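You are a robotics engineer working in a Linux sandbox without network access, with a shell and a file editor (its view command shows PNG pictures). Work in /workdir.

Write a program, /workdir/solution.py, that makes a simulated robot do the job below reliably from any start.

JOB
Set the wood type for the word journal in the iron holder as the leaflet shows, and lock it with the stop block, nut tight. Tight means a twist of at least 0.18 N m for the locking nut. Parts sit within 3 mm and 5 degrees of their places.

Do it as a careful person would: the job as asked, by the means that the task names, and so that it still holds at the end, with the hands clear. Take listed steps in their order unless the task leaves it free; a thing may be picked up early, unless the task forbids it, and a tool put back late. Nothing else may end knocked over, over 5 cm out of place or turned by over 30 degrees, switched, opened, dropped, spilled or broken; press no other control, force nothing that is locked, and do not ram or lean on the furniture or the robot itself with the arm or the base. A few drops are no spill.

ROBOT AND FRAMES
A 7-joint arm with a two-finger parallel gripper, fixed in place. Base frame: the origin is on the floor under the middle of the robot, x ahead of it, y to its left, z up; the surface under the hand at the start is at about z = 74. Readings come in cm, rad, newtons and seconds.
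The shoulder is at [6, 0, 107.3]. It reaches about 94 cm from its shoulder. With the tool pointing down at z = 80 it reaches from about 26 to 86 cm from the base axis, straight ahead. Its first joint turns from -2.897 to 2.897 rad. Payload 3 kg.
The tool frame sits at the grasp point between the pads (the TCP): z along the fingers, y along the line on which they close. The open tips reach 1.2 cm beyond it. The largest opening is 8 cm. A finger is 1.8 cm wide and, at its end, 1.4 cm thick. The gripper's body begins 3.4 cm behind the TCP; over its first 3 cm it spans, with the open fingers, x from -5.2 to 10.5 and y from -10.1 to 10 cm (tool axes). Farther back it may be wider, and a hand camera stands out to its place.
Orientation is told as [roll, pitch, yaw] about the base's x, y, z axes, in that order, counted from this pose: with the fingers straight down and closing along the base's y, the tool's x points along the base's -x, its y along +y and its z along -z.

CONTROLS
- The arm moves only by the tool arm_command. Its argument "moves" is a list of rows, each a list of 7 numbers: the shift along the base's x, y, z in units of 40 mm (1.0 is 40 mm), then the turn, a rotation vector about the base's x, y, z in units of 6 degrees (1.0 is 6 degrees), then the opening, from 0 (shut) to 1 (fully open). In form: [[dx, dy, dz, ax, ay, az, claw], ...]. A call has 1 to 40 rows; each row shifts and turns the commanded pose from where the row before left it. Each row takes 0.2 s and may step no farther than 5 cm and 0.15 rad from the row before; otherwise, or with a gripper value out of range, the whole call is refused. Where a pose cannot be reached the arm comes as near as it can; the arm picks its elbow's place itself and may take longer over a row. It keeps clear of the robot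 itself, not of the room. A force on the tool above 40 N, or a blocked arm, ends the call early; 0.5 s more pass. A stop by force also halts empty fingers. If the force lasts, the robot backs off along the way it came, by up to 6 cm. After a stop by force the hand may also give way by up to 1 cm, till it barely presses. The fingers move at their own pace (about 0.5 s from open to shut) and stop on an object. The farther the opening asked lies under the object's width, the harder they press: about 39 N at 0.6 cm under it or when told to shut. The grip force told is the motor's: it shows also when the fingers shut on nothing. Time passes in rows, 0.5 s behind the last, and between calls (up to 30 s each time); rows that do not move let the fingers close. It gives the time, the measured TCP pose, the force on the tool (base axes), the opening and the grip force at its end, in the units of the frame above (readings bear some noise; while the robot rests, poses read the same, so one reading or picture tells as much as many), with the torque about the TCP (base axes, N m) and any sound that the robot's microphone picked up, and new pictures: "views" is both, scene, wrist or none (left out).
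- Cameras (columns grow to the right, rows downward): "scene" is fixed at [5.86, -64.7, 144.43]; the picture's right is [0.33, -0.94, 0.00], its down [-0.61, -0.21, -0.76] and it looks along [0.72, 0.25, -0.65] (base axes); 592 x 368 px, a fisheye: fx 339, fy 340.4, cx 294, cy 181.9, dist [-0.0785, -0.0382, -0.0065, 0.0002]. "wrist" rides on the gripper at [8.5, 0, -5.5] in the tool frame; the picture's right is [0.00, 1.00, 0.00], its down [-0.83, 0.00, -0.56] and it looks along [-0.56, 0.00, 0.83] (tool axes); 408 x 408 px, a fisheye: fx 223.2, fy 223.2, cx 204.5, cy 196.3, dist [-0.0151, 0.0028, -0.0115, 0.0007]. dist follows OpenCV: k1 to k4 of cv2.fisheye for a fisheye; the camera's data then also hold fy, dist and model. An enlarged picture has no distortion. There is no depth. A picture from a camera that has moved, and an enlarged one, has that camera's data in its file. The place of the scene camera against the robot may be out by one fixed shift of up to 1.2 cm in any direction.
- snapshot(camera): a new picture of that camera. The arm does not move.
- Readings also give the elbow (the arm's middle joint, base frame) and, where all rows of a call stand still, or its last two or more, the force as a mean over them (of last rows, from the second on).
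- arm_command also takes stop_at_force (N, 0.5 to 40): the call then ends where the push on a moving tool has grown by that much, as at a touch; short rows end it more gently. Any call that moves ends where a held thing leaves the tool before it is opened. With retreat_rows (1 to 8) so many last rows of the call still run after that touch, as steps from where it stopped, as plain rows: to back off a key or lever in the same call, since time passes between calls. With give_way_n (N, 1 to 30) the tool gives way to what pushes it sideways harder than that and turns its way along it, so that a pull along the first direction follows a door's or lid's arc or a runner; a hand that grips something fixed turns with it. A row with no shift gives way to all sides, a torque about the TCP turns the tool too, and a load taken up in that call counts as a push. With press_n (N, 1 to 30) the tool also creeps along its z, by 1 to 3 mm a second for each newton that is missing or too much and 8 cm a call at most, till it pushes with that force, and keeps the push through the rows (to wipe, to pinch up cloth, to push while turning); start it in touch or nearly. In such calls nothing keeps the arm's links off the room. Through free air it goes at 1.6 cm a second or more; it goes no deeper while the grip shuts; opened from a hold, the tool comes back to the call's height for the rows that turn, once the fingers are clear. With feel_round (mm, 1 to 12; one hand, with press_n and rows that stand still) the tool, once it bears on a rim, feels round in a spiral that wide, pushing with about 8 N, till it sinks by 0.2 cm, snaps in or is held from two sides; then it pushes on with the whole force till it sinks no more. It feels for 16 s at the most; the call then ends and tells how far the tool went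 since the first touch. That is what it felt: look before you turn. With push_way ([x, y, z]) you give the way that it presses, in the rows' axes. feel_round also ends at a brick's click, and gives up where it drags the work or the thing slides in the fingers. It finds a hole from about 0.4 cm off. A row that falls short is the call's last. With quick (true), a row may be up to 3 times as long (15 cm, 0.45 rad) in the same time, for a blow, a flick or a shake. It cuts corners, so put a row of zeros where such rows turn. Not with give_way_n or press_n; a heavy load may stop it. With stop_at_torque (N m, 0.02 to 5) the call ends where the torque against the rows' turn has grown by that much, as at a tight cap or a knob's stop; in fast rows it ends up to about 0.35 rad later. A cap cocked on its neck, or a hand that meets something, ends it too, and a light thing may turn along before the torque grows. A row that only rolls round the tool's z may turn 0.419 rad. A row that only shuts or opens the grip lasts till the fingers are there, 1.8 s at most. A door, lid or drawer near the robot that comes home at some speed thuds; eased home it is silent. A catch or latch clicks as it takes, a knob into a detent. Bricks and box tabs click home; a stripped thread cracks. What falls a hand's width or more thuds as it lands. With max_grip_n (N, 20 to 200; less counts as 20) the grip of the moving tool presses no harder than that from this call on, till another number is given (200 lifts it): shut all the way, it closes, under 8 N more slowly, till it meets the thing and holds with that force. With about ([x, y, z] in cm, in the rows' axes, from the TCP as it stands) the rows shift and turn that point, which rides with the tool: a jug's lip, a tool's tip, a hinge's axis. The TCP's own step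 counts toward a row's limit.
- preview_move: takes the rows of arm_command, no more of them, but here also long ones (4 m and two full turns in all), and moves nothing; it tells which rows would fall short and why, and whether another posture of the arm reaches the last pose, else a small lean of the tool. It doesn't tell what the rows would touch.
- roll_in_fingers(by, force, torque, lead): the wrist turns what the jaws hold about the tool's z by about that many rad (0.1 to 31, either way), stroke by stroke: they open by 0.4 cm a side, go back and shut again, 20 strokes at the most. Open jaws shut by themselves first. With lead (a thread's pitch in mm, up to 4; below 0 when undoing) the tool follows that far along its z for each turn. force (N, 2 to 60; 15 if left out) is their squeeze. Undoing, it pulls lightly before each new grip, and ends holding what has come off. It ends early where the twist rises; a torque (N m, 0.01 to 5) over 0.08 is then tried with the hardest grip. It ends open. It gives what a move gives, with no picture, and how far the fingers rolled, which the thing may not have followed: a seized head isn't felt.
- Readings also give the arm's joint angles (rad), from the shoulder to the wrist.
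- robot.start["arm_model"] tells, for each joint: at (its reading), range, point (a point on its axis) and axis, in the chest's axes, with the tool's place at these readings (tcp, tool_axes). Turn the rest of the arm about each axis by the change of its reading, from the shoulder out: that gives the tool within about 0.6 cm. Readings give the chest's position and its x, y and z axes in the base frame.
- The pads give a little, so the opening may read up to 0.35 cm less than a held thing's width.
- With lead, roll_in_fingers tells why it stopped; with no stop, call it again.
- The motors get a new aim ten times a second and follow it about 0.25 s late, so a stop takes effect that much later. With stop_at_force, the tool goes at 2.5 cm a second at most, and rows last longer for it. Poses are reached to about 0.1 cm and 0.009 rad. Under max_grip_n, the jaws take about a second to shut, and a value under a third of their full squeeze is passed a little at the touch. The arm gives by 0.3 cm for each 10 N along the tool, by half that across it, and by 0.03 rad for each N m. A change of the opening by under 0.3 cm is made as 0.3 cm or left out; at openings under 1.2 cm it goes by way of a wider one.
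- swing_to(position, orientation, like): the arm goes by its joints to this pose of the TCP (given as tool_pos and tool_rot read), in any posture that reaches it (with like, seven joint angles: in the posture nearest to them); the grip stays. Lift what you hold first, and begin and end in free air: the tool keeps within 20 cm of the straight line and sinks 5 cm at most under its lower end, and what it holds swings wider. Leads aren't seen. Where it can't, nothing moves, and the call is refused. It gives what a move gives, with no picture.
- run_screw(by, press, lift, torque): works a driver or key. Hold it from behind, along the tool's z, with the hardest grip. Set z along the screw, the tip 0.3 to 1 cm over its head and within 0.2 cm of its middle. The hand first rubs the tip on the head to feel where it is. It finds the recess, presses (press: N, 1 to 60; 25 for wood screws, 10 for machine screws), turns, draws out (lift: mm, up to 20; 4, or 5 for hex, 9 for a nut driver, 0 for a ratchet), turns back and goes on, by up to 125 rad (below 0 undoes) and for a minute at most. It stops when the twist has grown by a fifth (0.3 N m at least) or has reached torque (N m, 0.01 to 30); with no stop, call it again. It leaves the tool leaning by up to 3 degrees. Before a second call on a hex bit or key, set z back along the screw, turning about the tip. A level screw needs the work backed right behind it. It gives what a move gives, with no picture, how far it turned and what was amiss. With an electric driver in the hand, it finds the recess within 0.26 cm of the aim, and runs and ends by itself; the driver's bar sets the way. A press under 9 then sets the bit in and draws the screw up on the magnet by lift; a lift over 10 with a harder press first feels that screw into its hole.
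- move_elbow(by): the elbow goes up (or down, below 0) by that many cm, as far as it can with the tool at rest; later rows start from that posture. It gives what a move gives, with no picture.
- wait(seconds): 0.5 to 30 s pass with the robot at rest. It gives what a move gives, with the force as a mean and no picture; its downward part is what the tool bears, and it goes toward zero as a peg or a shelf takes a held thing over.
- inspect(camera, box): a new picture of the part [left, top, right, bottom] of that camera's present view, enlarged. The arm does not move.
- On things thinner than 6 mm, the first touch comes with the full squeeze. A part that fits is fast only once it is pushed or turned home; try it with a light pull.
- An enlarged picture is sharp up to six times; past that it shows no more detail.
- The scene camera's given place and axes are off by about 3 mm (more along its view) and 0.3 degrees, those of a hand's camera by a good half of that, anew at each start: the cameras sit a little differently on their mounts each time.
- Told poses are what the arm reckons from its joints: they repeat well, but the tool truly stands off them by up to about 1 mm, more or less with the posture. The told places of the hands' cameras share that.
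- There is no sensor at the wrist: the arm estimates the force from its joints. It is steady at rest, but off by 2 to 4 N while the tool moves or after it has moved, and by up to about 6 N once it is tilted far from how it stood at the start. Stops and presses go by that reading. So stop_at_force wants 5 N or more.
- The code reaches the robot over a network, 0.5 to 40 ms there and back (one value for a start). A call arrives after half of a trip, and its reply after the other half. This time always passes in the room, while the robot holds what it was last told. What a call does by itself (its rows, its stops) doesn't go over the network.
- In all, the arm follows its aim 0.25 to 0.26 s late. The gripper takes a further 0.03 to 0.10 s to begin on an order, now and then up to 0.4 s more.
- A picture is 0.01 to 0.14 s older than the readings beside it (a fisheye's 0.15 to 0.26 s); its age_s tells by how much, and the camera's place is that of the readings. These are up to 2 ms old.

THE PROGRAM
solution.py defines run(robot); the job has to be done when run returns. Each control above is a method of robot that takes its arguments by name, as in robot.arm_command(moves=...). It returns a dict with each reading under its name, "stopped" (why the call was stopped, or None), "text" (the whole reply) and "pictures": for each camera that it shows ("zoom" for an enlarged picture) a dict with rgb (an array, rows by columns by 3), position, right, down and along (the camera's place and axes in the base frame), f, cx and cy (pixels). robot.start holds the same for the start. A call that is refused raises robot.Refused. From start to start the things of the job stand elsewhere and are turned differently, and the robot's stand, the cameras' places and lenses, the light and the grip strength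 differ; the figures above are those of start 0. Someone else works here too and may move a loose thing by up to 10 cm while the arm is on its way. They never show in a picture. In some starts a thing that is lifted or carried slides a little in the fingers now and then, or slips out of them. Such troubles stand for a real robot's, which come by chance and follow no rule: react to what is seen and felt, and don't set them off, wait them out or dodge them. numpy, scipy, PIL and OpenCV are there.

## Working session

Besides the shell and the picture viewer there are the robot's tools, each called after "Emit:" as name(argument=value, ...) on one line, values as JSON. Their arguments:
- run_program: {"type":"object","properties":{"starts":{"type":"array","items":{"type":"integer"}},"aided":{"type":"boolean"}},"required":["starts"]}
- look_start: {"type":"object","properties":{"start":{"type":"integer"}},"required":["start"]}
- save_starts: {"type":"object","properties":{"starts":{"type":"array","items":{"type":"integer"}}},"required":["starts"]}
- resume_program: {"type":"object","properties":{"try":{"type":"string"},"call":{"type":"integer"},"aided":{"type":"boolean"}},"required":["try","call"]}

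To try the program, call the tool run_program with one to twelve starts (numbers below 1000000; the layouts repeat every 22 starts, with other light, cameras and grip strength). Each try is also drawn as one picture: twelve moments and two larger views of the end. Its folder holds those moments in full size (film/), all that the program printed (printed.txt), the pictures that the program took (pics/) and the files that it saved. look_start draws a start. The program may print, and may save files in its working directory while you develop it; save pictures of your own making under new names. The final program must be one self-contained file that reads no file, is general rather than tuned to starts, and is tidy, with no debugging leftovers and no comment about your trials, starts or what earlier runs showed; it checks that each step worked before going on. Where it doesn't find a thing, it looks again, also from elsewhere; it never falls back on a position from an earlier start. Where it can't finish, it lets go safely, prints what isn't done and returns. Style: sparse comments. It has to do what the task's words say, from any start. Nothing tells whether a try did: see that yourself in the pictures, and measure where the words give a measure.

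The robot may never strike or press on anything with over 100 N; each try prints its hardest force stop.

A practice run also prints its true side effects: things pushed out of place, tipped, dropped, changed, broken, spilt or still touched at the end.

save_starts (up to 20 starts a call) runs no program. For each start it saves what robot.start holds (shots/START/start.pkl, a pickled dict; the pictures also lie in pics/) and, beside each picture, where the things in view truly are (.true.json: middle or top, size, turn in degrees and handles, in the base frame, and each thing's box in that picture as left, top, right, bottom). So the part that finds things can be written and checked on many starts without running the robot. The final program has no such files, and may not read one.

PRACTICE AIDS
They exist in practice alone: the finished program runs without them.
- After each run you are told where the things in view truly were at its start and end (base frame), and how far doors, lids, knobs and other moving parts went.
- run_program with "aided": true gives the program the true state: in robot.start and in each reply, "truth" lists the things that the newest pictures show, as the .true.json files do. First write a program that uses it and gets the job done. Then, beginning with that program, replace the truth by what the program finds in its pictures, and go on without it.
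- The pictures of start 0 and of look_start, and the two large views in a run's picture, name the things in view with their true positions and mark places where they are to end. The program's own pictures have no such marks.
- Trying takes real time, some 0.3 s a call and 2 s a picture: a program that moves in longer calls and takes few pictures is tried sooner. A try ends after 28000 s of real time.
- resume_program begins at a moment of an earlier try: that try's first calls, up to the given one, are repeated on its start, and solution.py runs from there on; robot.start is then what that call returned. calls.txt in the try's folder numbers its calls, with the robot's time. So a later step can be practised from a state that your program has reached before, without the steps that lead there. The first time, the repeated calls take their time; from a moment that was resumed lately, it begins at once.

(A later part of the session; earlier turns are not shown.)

```bash
cd /workdir && wc -l src/* dev/* && cat src/10_geometry* src/20_view* src/30_models*
```

```text
   83 src/10_geometry.py
   85 src/20_view.py
   90 src/30_models.py
   24 src/32_letters.py
   83 src/34_kinds.py
   70 src/40_fit.py
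  166 src/50_recognise.py
  107 src/55_survey.py
  109 src/60_arm.py
   57 src/62_bench.py
  149 src/64_plans.py
   71 src/70_search.py
  147 src/80_job.py
   30 dev/aided.py
   47 dev/base0.py
    4 dev/build.py
   23 dev/debug.py
   20 dev/lib.py
   15 dev/mont.py
    8 dev/pics.py
   29 dev/rec.py
    6 dev/showlog.py
 1423 total
import itertools

import cv2
import numpy as np
from scipy.optimize import least_squares
from scipy.spatial.transform import Rotation

# Lengths are in cm, angles in rad.
X, Y, Z = np.eye(3)
DEG = np.pi / 180


def unit(v):
    return v / np.maximum(np.linalg.norm(v, axis=-1, keepdims=True), 1e-9)


def turn(vector):
    return cv2.Rodrigues(np.asarray(vector, float))[0]


def turn_vector(matrix):
    return Rotation.from_matrix(matrix).as_rotvec()


def angle_between(a, b):
    return float(np.arccos(np.clip(unit(a) @ unit(b), -1, 1)))


def heading(v):
    return float(np.arctan2(v[1], v[0]))


def wrap(angle):
    return (angle + np.pi) % (2 * np.pi) - np.pi


class Pose:
    def __init__(self, p=(0, 0, 0), R=np.eye(3)):
        self.p, self.R = np.array(p, float), R

    def __call__(self, points):
        return np.asarray(points, float) @ self.R.T + self.p

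    def __matmul__(self, other):
        return Pose(self(other.p), self.R @ other.R)

    def local(self, points):
        return (np.asarray(points, float) - self.p) @ self.R

    def inverse(self):
        return Pose(-self.p @ self.R, self.R.T)

    def moved(self, shift=(0, 0, 0), spin=(0, 0, 0)):
        return Pose(self.p + shift, turn(spin) @ self.R)


class Box:
    def __init__(self, pose, half):
        self.pose, self.half = pose, np.array(half, float)

    def at(self, pose):
        return Box(pose @ self.pose, self.half)

    def distance(self, points):
        """Below 0 inside."""
        d = np.abs(self.pose.local(points)) - self.half
        return np.linalg.norm(np.maximum(d, 0), axis=-1) + np.minimum(d.max(-1), 0)

    def hides(self, points, eye):
        start, way = self.pose.local(points), (eye - points) @ self.pose.R + 1e-9
        a, b = (-self.half - start) / way, (self.half - start) / way
        return np.maximum(np.minimum(a, b).max(-1), 0) < np.minimum(np.maximum(a, b).min(-1), 1)

    def surface(self, step):
        grid = np.array(list(itertools.product(*(np.linspace(-1, 1, 2 + int(2 * h / step)) for h in self.half))))
        return self.pose(grid[np.abs(grid).max(1) == 1] * self.half)


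def box(*limits):
    low, high = np.sort(np.reshape(limits, (3, 2))).T
    return Box(Pose((low + high) / 2), (high - low) / 2)


# ---------------------------------------------------------------- pictures

class View:
    """A picture and its camera; mount corrects the camera's told place, gain its colour cast."""

    def __init__(self, picture, mount=Pose(), gain=1.0, covers=()):
        axes = np.column_stack([picture[k] for k in ('right', 'down', 'along')])
        self.told = Pose(picture['position'], Rotation.from_matrix(axes).as_matrix())
        self.camera = self.told @ mount
        self.f = np.array([picture['f'], picture.get('fy', picture['f'])], float)
        self.centre = np.array([picture['cx'], picture['cy']], float)
        self.dist = np.array(picture['dist'], float) if picture.get('model') == 'fisheye' else None
        self.rgb = picture['rgb']
        self.shape = self.rgb.shape[:2]
        self.smooth = cv2.GaussianBlur((self.rgb * gain).astype(np.float32), (0, 0), 1.0)
        hidden = np.zeros(self.shape, np.uint8)
        for shape, pose in covers:
            hidden |= shape.paint(self.shape, pose, self.project, self.camera.p)
        self.hidden = cv2.dilate(hidden, np.ones((5, 5), np.uint8))

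    def project(self, points, camera=None):
        c = (camera or self.camera).local(points)
        if self.dist is None:
            return c[..., :2] / np.maximum(c[..., 2:], 1e-3) * self.f + self.centre
        off_axis = np.arctan2(np.hypot(c[..., 0], c[..., 1]), c[..., 2])
        a = np.minimum(off_axis, 1.2)
        radius = off_axis * (1 + sum(k * a ** (2 * i + 2) for i, k in enumerate(self.dist)))
        return unit(c[..., :2]) * radius[..., None] * self.f + self.centre

    def rays(self, pixels):
        d = (np.asarray(pixels, float) - self.centre) / self.f
        if self.dist is not None:
            radius = np.linalg.norm(d, axis=-1, keepdims=True)
            a = radius
            for _ in range(5):
                a = radius / (1 + sum(k * a ** (2 * i + 2) for i, k in enumerate(self.dist)))
            d = unit(d) * np.tan(np.minimum(a, 1.5))
        return unit(np.concatenate([d, np.ones_like(d[..., :1])], -1)) @ self.camera.R.T

    def on_level(self, pixels, z):
        d = self.rays(pixels)
        return self.camera.p + d * (z - self.camera.p[2]) / np.minimum(d[..., 2:], -1e-3)

    def scale(self, point):
        """Pixels to the cm at that point."""
        return self.f[0] / max(self.camera.local(point)[2], 1.0)

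    def inside(self, pixels, border=2):
        return ((pixels >= border) & (pixels < np.array(self.shape[::-1]) - 1 - border)).all(-1)

    def sample(self, pixels):
        return sample(self.smooth, pixels)


def sample(image, pixels, mode=cv2.INTER_LINEAR):
    at = np.ascontiguousarray(pixels, np.float32).reshape(len(pixels), -1, 2)
    values = cv2.remap(image, at, None, mode, borderMode=cv2.BORDER_REPLICATE)
    return values.reshape(pixels.shape[:-1] + image.shape[2:])


def warmth(rgb):
    return (rgb[..., 0] - rgb[..., 2]) / (rgb[..., 0] + rgb[..., 2] + 16)


def redness(rgb):
    return (rgb[..., 0] - rgb[..., 1]) / (rgb[..., 0] + rgb[..., 1] + 16)


def yellowness(rgb):
    return (rgb[..., 1] - rgb[..., 2]) / (rgb[..., 1] + rgb[..., 2] + 16)


def brightness(rgb):
    return (rgb[..., 0] + rgb[..., 1]) / 2


def ramp(value, low, high):
    return np.clip((value - low) / (high - low), 0, 1)


def disc(diameter):
    n = int(diameter) // 2 * 2 + 1
    return cv2.getStructuringElement(cv2.MORPH_ELLIPSE, (n, n))


# ---------------------------------------------------------------- shapes of the things

WOOD, INK, BRASS, METAL, RED, IRON = range(1, 7)


def rectangle(x0, x1, y0, y1):
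    return np.array([[x0, y0], [x1, y0], [x1, y1], [x0, y1]], float)


def circle(radius, x=0.0, sides=20):
    a = np.arange(sides) * 2 * np.pi / sides
    return np.column_stack([x + radius * np.cos(a), radius * np.sin(a)])


class Prism:
    """Rings (outer ones anticlockwise) drawn out from z0 to z1."""

    def __init__(self, stuff, rings, z0, z1, step=0.2):
        self.stuff, self.z0, self.z1 = stuff, z0, z1
        self.convex = len(rings) == 1 and cv2.isContourConvex(rings[0].astype(np.float32))
        self.splits = np.cumsum([len(r) for r in rings])[:-1]
        flat = np.vstack(rings)
        self.corners = np.array([np.column_stack([flat, np.full(len(flat), z)]) for z in (z0, z1)])
        marks = []
        for ring in rings:
            ring = np.column_stack([ring, np.zeros(len(ring))])
            sides = np.roll(ring, -1, 0) - ring
            normals = np.cross(unit(sides), Z)
            for i, (start, side, normal) in enumerate(zip(ring, sides, normals)):
                n = max(1, round(np.linalg.norm(side) / step))
                for s, (z, cap) in itertools.product((np.arange(n) + 0.5) / n, ((z0, -Z), (z1, Z))):
                    marks.append((start + s * side + z * Z, unit(side), cap, normal))
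                n = int((z1 - z0) / step) if self.convex else 0
                for s in (np.arange(n) + 0.5) / max(n, 1):
                    marks.append((start + (z0 + s * (z1 - z0)) * Z, Z, normals[i - 1], normal))
        self.points, self.tangents, self.face_a, self.face_b = np.array(marks).transpose(1, 0, 2)

    def paint(self, image, to_pixels, value):
        low, high = np.round(np.clip(to_pixels(self.corners), -2000, 2000) * 16).astype(np.int32)
        if self.convex:
            cv2.fillConvexPoly(image, cv2.convexHull(np.vstack([low, high])), value, shift=4)
            return
        for s in np.linspace(0, 1, 2 + min(int(np.abs(high - low).max()) // 32, 8)):
            level = (low + s * (high - low)).astype(np.int32)
            cv2.fillPoly(image, np.split(level, self.splits), value, shift=4)


class Shape:
    """Prisms stacked along z."""

    def __init__(self, prisms):
        self.prisms = prisms
        self.stuffs = np.array([0] + [p.stuff for p in prisms], np.uint8)
        self.corners = np.vstack([p.corners.reshape(-1, 3) for p in prisms])

    def paint(self, size, pose, project, eye):
        """A picture of which prism, counted from 1, shows where."""
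        image, height = np.zeros(size, np.uint8), pose.local(eye)[2]
        for number, prism in sorted(enumerate(self.prisms, 1), key=lambda p: -max(p[1].z0 - height, height - p[1].z1, 0)):
            prism.paint(image, lambda c: project(pose(c)), number)
        return image

    def edges(self, pose, view, boxes=()):
        """Visible edge points (own frame), their outward normals in the picture and their sorts (0: a crease)."""
        labels = self.paint(view.shape, pose, view.project, view.camera.p)
        eye, found = pose.local(view.camera.p), []
        for number, prism in enumerate(self.prisms, 1):
            look = unit(eye - prism.points)
            a, b = (prism.face_a * look).sum(1), (prism.face_b * look).sum(1)
            outline = a * b < 0
            crease = (np.minimum(a, b) > 0.15) & ((prism.face_a * prism.face_b).sum(1) < 0.5)
            keep = outline | (crease & (prism.stuff != INK))
            if not keep.any():
                continue
            points, outline = prism.points[keep], outline[keep]
            at = view.project(pose(points))
            along = view.project(pose(points + 0.01 * prism.tangents[keep])) - at
            normals = unit(along[:, ::-1] * [1, -1])
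            outward = view.project(pose(points + 0.01 * (prism.face_a + prism.face_b)[keep])) - at
            normals *= np.where((normals * outward).sum(1, keepdims=True) < 0, -1, 1)
            inner, outer = (sample(labels, at + s * normals, cv2.INTER_NEAREST) for s in (-2.5, 2.5))
            seen = (inner == number) & (self.stuffs[outer] != INK) & ((outer != number) == outline)
            seen &= view.inside(at, 4) & (sample(view.hidden, at, cv2.INTER_NEAREST) == 0)
            for other in boxes:
                seen &= ~other.hides(pose(points), view.camera.p)
            sorts = np.where(self.stuffs[outer] != prism.stuff, prism.stuff, 0)
            found.append((points[seen], normals[seen], sorts[seen]))
        return [np.concatenate(part) for part in zip(*found)] if found else ([], [], [])
```

```bash
cd /workdir && cat src/32_* src/34_* src/40_*
```

```text
# Width of each block, and the outline of its mirrored letter as x,y in tenths of a mm.
LETTERS = {
    'J': (1.51, '-64,95 -52,92 -45,83 -45,-75 -38,-103 -20,-119 12,-126 45,-123 66,-112 67,-45 34,-45 34,-65 29,-79 '
          '15,-84 0,-79 -7,-65 -7,83 0,92 15,95 15,127 -64,127'),
    'O': (2.36, '85,0 81,45 71,79 53,105 30,121 0,126 -30,121 -53,105 -71,79 -81,45 -85,0 -81,-45 -71,-79 -53,-105 '
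          '-30,-121 0,-126 30,-121 53,-105 71,-79 81,-45 / 46,-38 36,-66 21,-83 0,-89 -21,-83 -36,-66 -46,-38 '
          '-49,0 -46,38 -36,66 -21,83 0,89 21,83 36,66 46,38 49,0'),
    'U': (2.47, '-91,95 -80,92 -74,83 -74,-65 -64,-98 -38,-118 0,-125 38,-118 64,-98 74,-65 74,83 80,92 91,95 '
          '91,125 22,125 22,95 34,92 39,83 39,-55 28,-78 0,-86 -28,-78 -39,-55 -39,83 -34,92 -22,95 -22,125 '
          '-91,125'),
    'R': (2.21, '-10,123 -42,110 -60,82 -63,45 -52,10 -31,-11 -67,-88 -83,-96 -83,-124 -15,-124 -15,-96 -29,-84 '
          '0,-25 35,-25 35,-82 29,-92 16,-96 16,-124 86,-124 86,-96 74,-92 68,-82 68,83 73,92 86,96 86,123 / '
          '35,89 35,9 -6,8 -24,22 -31,50 -24,78 -6,90'),
    'N': (2.57, '-96,95 -85,92 -79,83 -79,-125 -44,-125 44,40 44,-82 38,-91 26,-94 26,-125 96,-125 96,-94 84,-91 '
          '78,-82 78,83 84,92 96,95 96,125 44,125 -45,-38 -45,83 -39,92 -27,95 -27,125 -96,125'),
    'A': (2.67, '-82,-88 -98,-94 -98,-125 -24,-125 -24,-94 -38,-88 -30,-57 35,-57 43,-88 30,-94 30,-125 97,-125 '
          '97,-94 80,-88 32,92 48,97 48,125 -18,125 / 1,77 24,-23 -23,-23'),
    'L': (1.9, '-3,97 8,93 14,84 14,-90 -34,-90 -42,-82 -42,-50 -73,-50 -73,-125 71,-125 71,-94 58,-91 52,-82 '
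          '52,84 58,93 71,97 71,126 -3,126'),
    'E': (1.8, '-63,58 -37,58 -35,88 18,88 18,20 -50,20 -50,-15 18,-15 18,-88 -39,-88 -41,-58 -69,-58 -69,-125 '
          '70,-125 70,-96 58,-91 53,-82 53,83 58,92 70,97 70,125 -63,125'),
    'T': (2.09, '-77,55 -50,55 -47,88 -18,88 -18,-85 -25,-93 -41,-96 -41,-125 41,-125 41,-96 25,-93 18,-85 18,88 '
          '47,88 50,55 77,55 77,125 -77,125'),
}
ROW = ['J', 'O', 'U', 'R', 'N', 'A', 'L', 'flower']
STEPS = ROW + ['stop', 'nut']


class Kind:
    """A loose thing. Its own frame, at its middle, is the holder's once it is set."""

    def __init__(self, name, half, prisms, two_way=False):
        self.name, self.half, self.shape, self.two_way = name, np.array(half), Shape(prisms), two_way

    def depth(self, R):
        """How far it reaches below its middle."""
        return -(self.shape.corners @ R[2]).min()

    def tilt(self, R):
        """How far its face is turned from up; the stop block has two."""
        return float(np.arccos(np.clip(abs(R[2, 2]) if self.name == 'stop' else R[2, 2], -1, 1)))

    def wobble(self, R):
        """How far it is from lying flat on some side."""
        if self.name == 'nut':
            return abs((self.tilt(R) + np.pi / 4) % (np.pi / 2) - np.pi / 4)
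        return float(np.arccos(min(np.abs(R[2]).max(), 1)))


def type_block(name, width, rings):
    side = width / 2 - 0.015
    return Kind(name, (width / 2, 1.7, 1.15), [Prism(WOOD, [rectangle(-side, side, -1.685, 1.685)], -1.15, 0.83),
                                               Prism(INK, rings, 0.83, 1.16, 0.15)], name in ('O', 'flower'))


def flower_rings():
    a = np.arange(48) * np.pi / 24
    return [(0.87 + 0.44 * np.abs(np.cos(4 * a)))[:, None] * circle(1, sides=48), circle(0.28, sides=8)[::-1]]


def bore(radius, z):
    return [Prism(INK, [circle(radius, sides=16)], low, low + 0.005) for low in (z, -z - 0.005)]


KINDS = {name: type_block(name, width, [np.array([xy.split(',') for xy in ring.split()], float) / 100
                                        for ring in outline.split('/')])
         for name, (width, outline) in LETTERS.items()}
KINDS['flower'] = type_block('flower', 2.8, flower_rings())
TYPES = list(KINDS.values())
KINDS['stop'] = Kind('stop', (1.8, 1.7, 1.0),
                     [Prism(METAL, [rectangle(-1.785, 1.785, -1.685, 1.685)], -1, 1), *bore(0.37, 1.0)], True)
KINDS['nut'] = Kind('nut', (1.3, 1.3, 0.75), [Prism(BRASS, [circle(1.28, sides=48)], -0.25, 0.75),
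                                              Prism(BRASS, [circle(0.7, sides=28)], -0.75, -0.25), *bore(0.32, 0.75)], True)

# The holder's frame lies on the board under its middle, x toward the red end.
BED, RAIL_TOP, RED_TOP, STUD_TOP, RED_FACE, STUD_X = 1.2, 2.1, 2.63, 4.2, 11.08, -9.28
HOLDER = Shape([Prism(IRON, [rectangle(-12.55, 12.55, -3.18, 3.18)], 0, BED - 0.15, 0.4),
                Prism(BRASS, [rectangle(-RED_FACE, RED_FACE, 1.8, 2.21)], BED, RAIL_TOP, 0.3),
                Prism(BRASS, [rectangle(-RED_FACE, RED_FACE, -2.21, -1.8)], BED, RAIL_TOP, 0.3),
                Prism(RED, [rectangle(RED_FACE, 12.06, -2.21, 2.21)], BED, RED_TOP, 0.15)])
STUD = Shape([Prism(METAL, [circle(0.3, STUD_X, 12)], BED, STUD_TOP)])
HOLDER_BOXES = [box(-12.6, 12.6, -3.2, 3.2, 0, BED), box(RED_FACE, 12.06, -2.21, 2.21, BED, RED_TOP),
                box(STUD_X - 0.3, STUD_X + 0.3, -0.3, 0.3, BED, STUD_TOP),
                *(box(-RED_FACE, RED_FACE, 1.8 * s, 2.21 * s, BED, RAIL_TOP) for s in (1, -1))]
TABLE, BOARD_HALF, BOARD_HEIGHT, LEAFLET_SIZE = 74.0, np.array([33.0, 12.0]), 0.9, (42.0, 28.5)
BOARD = Shape([Prism(IRON, [rectangle(-33, 33, -12, 12)], -0.01, 0, 1.0)])


def seat(name):
    """Where a part belongs, in the holder's frame."""
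    if name in ROW:
        x = RED_FACE - sum(2 * KINDS[n].half[0] for n in ROW[:ROW.index(name)]) - KINDS[name].half[0]
        return Pose((x, 0, BED + KINDS[name].half[2]))
    return Pose((STUD_X, 0, BED + KINDS[name].half[2] + (2 * KINDS['stop'].half[2] if name == 'nut' else 0)))


CAMERA = Pose((8.5, 0, -5.5), np.array([[0, 1, 0], [-0.8268, 0, -0.5625], [-0.5625, 0, 0.8268]]).T)
FINGER = Shape([Prism(IRON, [np.array([[0, 1.25], [0, -3.4], [3.0, -3.4], [1.6, 1.25]])], -1.05, 1.05)])
PALM = Shape([Prism(IRON, [rectangle(-2.3, 2.3, -10.2, 10.2)], -5.0, -3.4)])


def hand_covers(tool, opening):
    """The hand's parts that hide things from its camera."""
    return [(PALM, tool)] + [(FINGER, tool @ Pose(s * opening / 2 * Y, np.column_stack([s * Y, Z, s * X])))
                             for s in (1, -1)]


# ---------------------------------------------------------------- fitting shapes to edges

def find_edges(view, pixels, normals, sorts, reach):
    """How far along each normal the picture's edge lies, and how clear it is (0 to 1)."""
    steps = np.arange(-int(reach) - 3, int(reach) + 4)
    line = pixels[:, None] + normals[:, None] * steps[:, None]
    beside = normals[:, None, ::-1] * [1.5, -1.5]
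    rgb = (view.sample(line) + view.sample(line + beside) + view.sample(line - beside)) / 3
    inner, outer = rgb[:, :-4], rgb[:, 4:]
    level = brightness(inner + outer) / 2 + 15
    change = np.abs(outer - inner).max(-1) / level / 0.08
    cooler = (warmth(inner) - warmth(outer)) / 0.08
    lighter = (brightness(outer) - brightness(inner)) / level / 0.25
    less_red = (redness(inner) - redness(outer)) / 0.08
    sorts = sorts[:, None]
    response = np.select([(sorts == WOOD) | (sorts == BRASS), sorts == INK, sorts == RED],
                         [cooler, lighter, less_red], change)
    middle = response[:, 1:-1]
    merit = np.sqrt(np.clip(middle, 0, 3)) * np.exp(-0.7 * (steps[3:-3] / reach) ** 2)
    merit *= (middle >= response[:, :-2]) & (middle > response[:, 2:])
    row, peak = np.arange(len(pixels))[:, None], merit.argmax(1)[:, None] + 1
    # Colour ratios shift an edge toward its darker side, so it is placed by the plain colour step.
    near = np.clip(peak + np.arange(-2, 3), 0, response.shape[1] - 1)
    jump = (outer - inner)[row, near]
    jump = np.maximum((jump * jump[:, 2:3]).sum(-1), 0)
    jump = np.maximum(jump - 0.5 * jump.max(1, keepdims=True), 1e-6)
    offset = (jump * steps[near + 2]).sum(1) / jump.sum(1)
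    return offset, ramp(response[row, peak][:, 0], 0.25, 0.8) * (merit.max(1) > 0)


def fit_edges(views, edges, place, start, spread, reaches):
    """Adjusts parameters till the edges lie on those of the pictures.

    edges(x, view) gives what Shape.edges gives; place(x, view) the thing's pose and the camera's.
    Returns the parameters and, for each edge point, its sort and how well it is borne out.
    """
    x, spread = np.array(start, float), np.array(spread, float)

    def pixels(x, view, points):
        pose, camera = place(x, view)
        return view.project(pose(points), camera)

    support = np.zeros((2, 0))
    for reach in reaches:
        rows, offsets, weights, sorts = [], [], [], []
        for view in views:
            points, normals, sort = edges(x, view)
            if len(points) < 6:
                continue
            scale = view.scale(place(x, view)[0](points.mean(0)))
            at = pixels(x, view, points)
            offset, clear = find_edges(view, at, normals, sort, max(reach * scale, 2.5))
            rows.append(np.column_stack([((pixels(x + 1e-4 * e, view, points) - at) * normals).sum(1)
                                         for e in np.eye(len(x))]) / 1e-4 / scale)
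            offsets.append(offset / scale)
            weights.append(clear)
            sorts.append(sort)
        if not rows:
            break
        rows, offsets, weights, sorts = (np.concatenate(a) for a in (rows, offsets, weights, sorts))
        rows, step = rows * spread, np.zeros(len(x))
        for _ in range(4):
            w = weights * np.where(sorts == 0, 0.3, 1) / (1 + ((offsets - rows @ step) / (0.3 * reach)) ** 2)
            w = w / max(0.1, reach) ** 2
            step = np.linalg.solve((rows.T * w) @ rows + np.eye(len(x)), (rows.T * w) @ offsets - (x - start) / spread)
        x += step * spread
        support = np.array([sorts, weights * np.exp(-((offsets - rows @ step) / 0.06) ** 2)])
    return x, support
```

```bash
cd /workdir && cat src/50_* src/55_*
```

```text
# ---------------------------------------------------------------- recognising the loose things

COARSE, FINE = (0.35, 0.25), (0.18, 0.12, 0.08)
FREE, FLAT = (0.5, 0.5, 0.5, 0.2, 0.2, 0.2), (0.5, 0.5, 0.002, 0.0005, 0.0005, 0.2)
COLOURS = np.eye(IRON + 1, dtype=np.float32)[:, [WOOD, INK, BRASS]]


class Part:
    def __init__(self, kind, pose, support=0.0, score=0.0):
        self.kind, self.pose, self.support, self.score = kind, pose, support, score
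        self.views = []

    @property
    def box(self):
        return Box(self.pose, self.kind.half)

    @property
    def tilt(self):
        return self.kind.tilt(self.pose.R)


def colour_maps(view, point):
    """How well each pixel suits wood, ink and brass, from -1 to 1."""
    yellow, red, bright = yellowness(view.smooth), redness(view.smooth), brightness(view.smooth)
    warm = ramp(yellow, 0.05, 0.09)
    near = np.zeros(view.shape, np.uint8)
    cv2.circle(near, tuple(int(c) for c in view.project(point)), int(2.5 * view.scale(point)), 1, -1)
    lit = bright[(warm > 0.9) & (near > 0)]
    bright = bright / (np.percentile(lit, 85) if len(lit) > 30 else 200.0)
    brass = warm * ramp(yellow - red, 0.1, 0.16)
    wood = warm * (1 - brass) * ramp(bright + 1.5 * yellow, 0.52, 0.66)
    ink = (1 - wood) * ramp(bright + yellow, 0.7, 0.56) * np.maximum(warm, ramp(red - 0.8 * yellow, 0.005, 0.03))
    return ((2 * np.dstack([wood, ink, brass]) - 1) * (view.hidden == 0)[..., None]).astype(np.float32)


def attitudes(kind, all_ways):
    """Turns in which a thing may lie: face up, or else tipped, on a side or face down."""
    if kind.name == 'nut':
        tips = [turn(X * t * DEG) for t in (22, 48, 70, 90, 158)]
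        return [np.eye(3), turn(X * np.pi)] + [turn(Z * a * DEG) @ t for t in tips for a in range(0, 360, 20)]
    turns = [turn(Z * a * DEG) for a in range(0, 180 if kind.two_way else 360, 12)]
    if not all_ways:
        return turns
    tips = [turn(20 * DEG * np.array([np.cos(a), np.sin(a), 0])) for a in np.arange(6) * np.pi / 3]
    sides = [turn(v * np.pi / 2) for v in (Y, -Y, X, -X, 2 * Y)]
    return [t @ r for t in tips for r in turns] + [turn(Z * a * DEG) @ s for s in sides for a in range(0, 360, 15)]


def rough_places(view, maps, point, ground, choices):
    """For each (kind, turn), the place near point where its colours suit the picture best."""
    k = 9 / view.scale(point)
    corner = view.project(point) - 35.5 / k
    window = np.array([[k, 0, -k * corner[0]], [0, k, -k * corner[1]]])
    small = cv2.warpAffine(cv2.GaussianBlur(maps, (0, 0), 0.6 / k), window, (72, 72))
    found = []
    for kind, R in choices:
        level = ground + kind.depth(R)
        pose = Pose(view.on_level(corner + 35.5 / k, level), R)
        labels = kind.shape.paint((48, 48), pose, lambda p: (view.project(p) - corner) * k - 12, view.camera.p)
        _, gain, _, at = cv2.minMaxLoc(cv2.matchTemplate(small, COLOURS[kind.shape.stuffs[labels]], cv2.TM_CCORR))
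        found.append(Part(kind, Pose(view.on_level(corner + (np.array(at) + 23.5) / k, level), R), score=gain))
    return sorted(found, key=lambda part: -part.score)


def refine(kind, pose, views, reaches=COARSE + FINE, spread=FREE, boxes=(), axes=np.eye(3)):
    """The part as it fits the pictures; spread is how far it may shift along and turn about the axes."""
    def moved(x):
        return pose.moved(axes @ x[:3], axes @ x[3:])

    x, (sorts, support) = fit_edges(views, lambda x, v: kind.shape.edges(moved(x), v, boxes),
                                    lambda x, v: (moved(x), v.camera), np.zeros(6), spread, reaches)
    weights = np.where(sorts == 0, 0.3, 1)
    return Part(kind, moved(x), (weights * support).sum() / (weights.sum() + 3))


def colour_fit(part, view, maps):
    """The area (cm2) that the part explains, and the area that it takes up."""
    labels = part.kind.shape.stuffs[part.kind.shape.paint(view.shape, part.pose, view.project, view.camera.p)]
    gain = (maps * COLOURS[labels]).sum()
    return np.array([gain, np.count_nonzero(labels[view.hidden == 0])]) / view.scale(part.pose.p) ** 2


def distinct(parts, count):
    kept = []
    for part in parts:
        axes = [2] if part.kind.name == 'nut' else [1, 2]
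        if all(k.kind is not part.kind or (k.pose.R * part.pose.R).sum(0)[axes].min() < 0.85 for k in kept):
            kept.append(part)
        if len(kept) == count:
            break
    return kept


def match_colours(views, point, ground, kinds, all_ways):
    """Readings of the wooden or brass thing near point, the best first."""
    maps = [colour_maps(v, point) for v in views]
    choices = [(kind, R) for kind in kinds for R in attitudes(kind, all_ways)]
    rough = rough_places(views[0], maps[0], point, ground, choices)
    tried = distinct(rough, 10 if all_ways else 4)
    tried += distinct([p for p in rough if p.kind.name == 'nut' and p not in tried], 3)
    readings = [refine(p.kind, refine(p.kind, p.pose, views[:1], (0.35, 0.25)).pose, views) for p in tried]
    best = max(readings, key=lambda p: p.support)
    if best.kind.name != 'nut':
        twins = [(k, best.pose @ Pose(R=turn(Z * a))) for k in kinds for a in (0, np.pi)
                 if k.name != 'nut' and abs(k.half[0] - best.kind.half[0]) < 0.13 and (k is not best.kind or a)]
        readings += [refine(kind, pose, views, (0.15, 0.1, 0.08)) for kind, pose in twins]
    areas = np.array([sum(colour_fit(p, v, m) for v, m in zip(views, maps)) for p in readings])
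    whole = max(areas[areas[:, 0].argmax(), 1], 1.0)
    for part, gain in zip(readings, areas[:, 0]):
        part.score = (part.support + gain / whole) / 2
    return sorted(readings, key=lambda p: -p.score)


def dark_spots(rgb, scale):
    """How much each pixel looks like the stop block's hole; scale is in pixels to the cm."""
    bright = cv2.GaussianBlur(brightness(rgb), (0, 0), 0.1 * scale) + 10
    ring = disc(1.7 * scale)
    ring = ring - cv2.erode(ring, disc(3), borderValue=0)
    plain = np.abs(warmth(rgb)) < 0.14
    plain = cv2.filter2D(plain.astype(np.float32), -1, ring / ring.sum()) > 0.9
    return (1 - bright / cv2.erode(bright, ring)) * plain


def match_stop(views, point, ground):
    """Readings of the stop block, sought from its hole, the best first."""
    view, kind = views[0], KINDS['stop']
    scale = view.scale(point)
    spots = dark_spots(view.smooth, scale) * (1 - view.hidden)
    rows, columns = np.indices(view.shape)
    u, v = view.project(point)
    spots[np.hypot(columns - u, rows - v) > 2.5 * scale] = 0
    _, depth, _, at = cv2.minMaxLoc(spots)
    if depth < 0.15:
        return []
    hole = (spots > depth / 2) & (np.hypot(columns - at[0], rows - at[1]) < 0.7 * scale)
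    hole = np.array([columns[hole].mean(), rows[hole].mean()])
    rough = []
    for R in attitudes(kind, True):
        face = R[:, 2] * np.sign(R[:, 2] @ (view.camera.p - point))
        pose = Pose(view.on_level(hole, ground + kind.depth(R) + face[2]) - face, R)
        points, normals, sorts = kind.shape.edges(pose, view)
        if len(points) > 20:
            offset, clear = find_edges(view, view.project(pose(points)), normals, sorts, 0.25 * scale)
            rough.append(Part(kind, pose, score=np.mean(clear * np.exp(-(offset / scale / 0.2) ** 2))))
    readings = [refine(kind, refine(kind, p.pose, views[:1], (0.3, 0.2)).pose, views)
                for p in distinct(sorted(rough, key=lambda p: -p.score), 6)]
    if readings:
        best = max(readings, key=lambda p: p.support)
        readings.append(refine(kind, best.pose @ Pose(R=turn(Z * np.pi / 2)), views, (0.2, 0.15, 0.1, 0.08)))
    for part in readings:
        part.score = part.support
    return sorted(readings, key=lambda p: -p.score)


def recognise(views, point, ground, kinds):
    readings = []
    coloured = [k for k in kinds if k.name != 'stop']
    if coloured and (colour_maps(views[0], point)[..., ::2] > 0.5).sum() > views[0].scale(point) ** 2:
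        readings = match_colours(views, point, ground, coloured, False)
        if readings[0].score < 0.8:
            readings += match_colours(views, point, ground, coloured, True)
    if KINDS['stop'] in kinds and max((p.score for p in readings), default=0) < 0.7:
        readings += match_stop(views, point, ground)
    return sorted(readings, key=lambda p: -p.score)


# ---------------------------------------------------------------- finding the board, the holder and the leaflet

class Plan:
    """A picture redrawn as from straight above, on the level of a point; scale is in pixels to the cm."""

    def __init__(self, view, middle, half, scale):
        self.corner, self.scale, self.eye = middle - [half, half, 0], scale, view.camera.p
        rows, columns = np.indices((int(2 * half * scale),) * 2) / scale
        self.points = self.corner + np.dstack([columns, rows, 0 * rows])
        self.pixels = view.project(self.points)
        self.seen = view.inside(self.pixels) & (sample(view.hidden, self.pixels, cv2.INTER_NEAREST) == 0)
        self.seen &= unit(self.points - self.eye) @ view.camera.R[:, 2] > 0.45
        self.rgb = view.sample(self.pixels)

    def behind(self, boxes, margin=0.0):
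        """Where the boxes stand or hide the level."""
        image = np.zeros(self.seen.shape, np.uint8)
        for solid in boxes:
            way = Box(solid.pose, solid.half + margin).surface(1e3) - self.eye
            on_level = self.eye + way * (self.corner[2] - self.eye[2]) / np.minimum(way[:, 2:], -2.0)
            cv2.fillConvexPoly(image, cv2.convexHull(((on_level - self.corner)[:, :2] * self.scale).astype(np.int32)), 1)
        return image > 0

    def opened(self, mask, diameter):
        return cv2.morphologyEx(mask.astype(np.uint8), cv2.MORPH_OPEN, disc(diameter * self.scale), borderValue=0) > 0

    def grown(self, mask, by):
        return cv2.dilate(mask.astype(np.uint8), disc(2 * by * self.scale)) > 0

    def patches(self, mask, least):
        """The connected patches of at least so many cm2, the largest first."""
        count, labels, stats, _ = cv2.connectedComponentsWithStats(mask.astype(np.uint8))
        areas = stats[:, cv2.CC_STAT_AREA] / self.scale ** 2
        return [labels == i for i in sorted(range(1, count), key=lambda i: -areas[i]) if areas[i] >= least]

    def outline(self, mask):
        """The least rectangle round a patch, as a flat box with its x along the longer side."""
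        middle, size, angle = cv2.minAreaRect(self.points[mask][:, :2].astype(np.float32))
        yaw = (angle + 90 * (size[0] < size[1])) * DEG
        return Box(Pose((*middle, self.corner[2]), turn(Z * yaw)), (max(size) / 2, min(size) / 2, 0))


def blue_patches(view):
    plan = Plan(view, (TABLE + BOARD_HEIGHT) * Z, 110, 3)
    blue = (warmth(plan.rgb) < -0.07) & (brightness(plan.rgb) > 25) & plan.seen
    return [plan.outline(patch) for patch in plan.patches(plan.opened(blue, 1), 15)]


def table_gain(view, board):
    """The factors that make the table beside the board grey."""
    plan = Plan(view, board.p - BOARD_HEIGHT * Z, 40, 2)
    off = Box(board, [*BOARD_HALF, 2]).distance(plan.points)
    beside = plan.seen & (off > 2) & (off < 9) & (board.local(plan.points)[..., 1] < 0)
    colours = plan.rgb[beside]
    colour = np.median(colours[brightness(colours) >= np.median(brightness(colours))], axis=0)
    return colour.mean() / colour


def rough_holder(view, board):
    """The holder's frame, from its red end and the rails that run from it; None if they don't show."""
    plan = Plan(view, board.p + RAIL_TOP * Z, 35, 6)
    on_board = Box(board, [*BOARD_HALF, 5]).distance(plan.points) < 0
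    brass = cv2.GaussianBlur(ramp(yellowness(plan.rgb), 0.1, 0.3), (0, 0), 1.5)
    rails = np.array([[x, y, 0] for x in np.arange(-22, -1.5, 0.5) for y in (-2, 2)])
    best = (0.2, None)
    for patch in plan.patches((redness(plan.rgb) > 0.27) & on_board & plan.seen, 1.5):
        end = plan.points[patch].mean(0) - RAIL_TOP * Z
        for yaw in np.arange(360) * DEG:
            pose = Pose(end, turn(Z * yaw))
            merit = sample(brass, (pose(rails) - plan.corner)[:, :2] * plan.scale).mean()
            if merit > best[0]:
                best = merit, pose @ Pose(-(RED_FACE + 0.5) * X)
    return best[1]


def leaflet_box(views, board):
    """The standing leaflet, from the marks on it that two pictures share; None if there are too few."""
    sift = cv2.SIFT_create(contrastThreshold=0.02)
    marks = [sift.detectAndCompute(cv2.cvtColor(v.rgb, cv2.COLOR_RGB2GRAY), (v.hidden == 0).astype(np.uint8))
             for v in views]
    if min(len(spots) for spots, _ in marks) < 20:
        return None
    pairs = cv2.BFMatcher(crossCheck=True).match(marks[0][1], marks[1][1])
    a = views[0].rays([marks[0][0][m.queryIdx].pt for m in pairs])
    b = views[1].rays([marks[1][0][m.trainIdx].pt for m in pairs])
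    base, normal = views[1].camera.p - views[0].camera.p, np.cross(a, b)
    points = views[0].camera.p + a * ((np.cross(base, b) * normal).sum(1) / (normal ** 2 + 1e-9).sum(1))[:, None]
    points = board.local(points[np.abs(unit(normal) @ base) < 0.4])
    points = points[(points[:, 2] > 2.5) & (points[:, 1] > BOARD_HALF[1]) & (np.linalg.norm(points, axis=1) < 60)]
    if len(points) < 20:
        return None
    terms = np.column_stack([np.ones(len(points)), points[:, 0], points[:, 2]])
    triples = np.random.default_rng(0).integers(len(points), size=(300, 3))
    planes = [np.linalg.lstsq(terms[t], points[t, 1], rcond=None)[0] for t in triples]
    plane = max(planes, key=lambda p: np.count_nonzero(np.abs(terms @ p - points[:, 1]) < 0.3))
    for _ in range(2):
        on = np.abs(terms @ plane - points[:, 1]) < 0.4
        plane = np.linalg.lstsq(terms[on], points[on, 1], rcond=None)[0]
    if np.count_nonzero(on) < 20:
        return None
    foot = Pose((0, plane[0] - BOARD_HEIGHT * plane[2], -BOARD_HEIGHT),
                turn(Z * np.arctan(plane[1])) @ turn(-X * np.arctan(plane[2])))
    left, right = np.percentile(foot.local(points[on])[:, 0], [1, 99])
    spare = max(LEAFLET_SIZE[0] - (right - left), 1.0)
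    return box(left - spare, right + spare, -0.25, 14, 0, LEAFLET_SIZE[1]).at(board @ foot)
```

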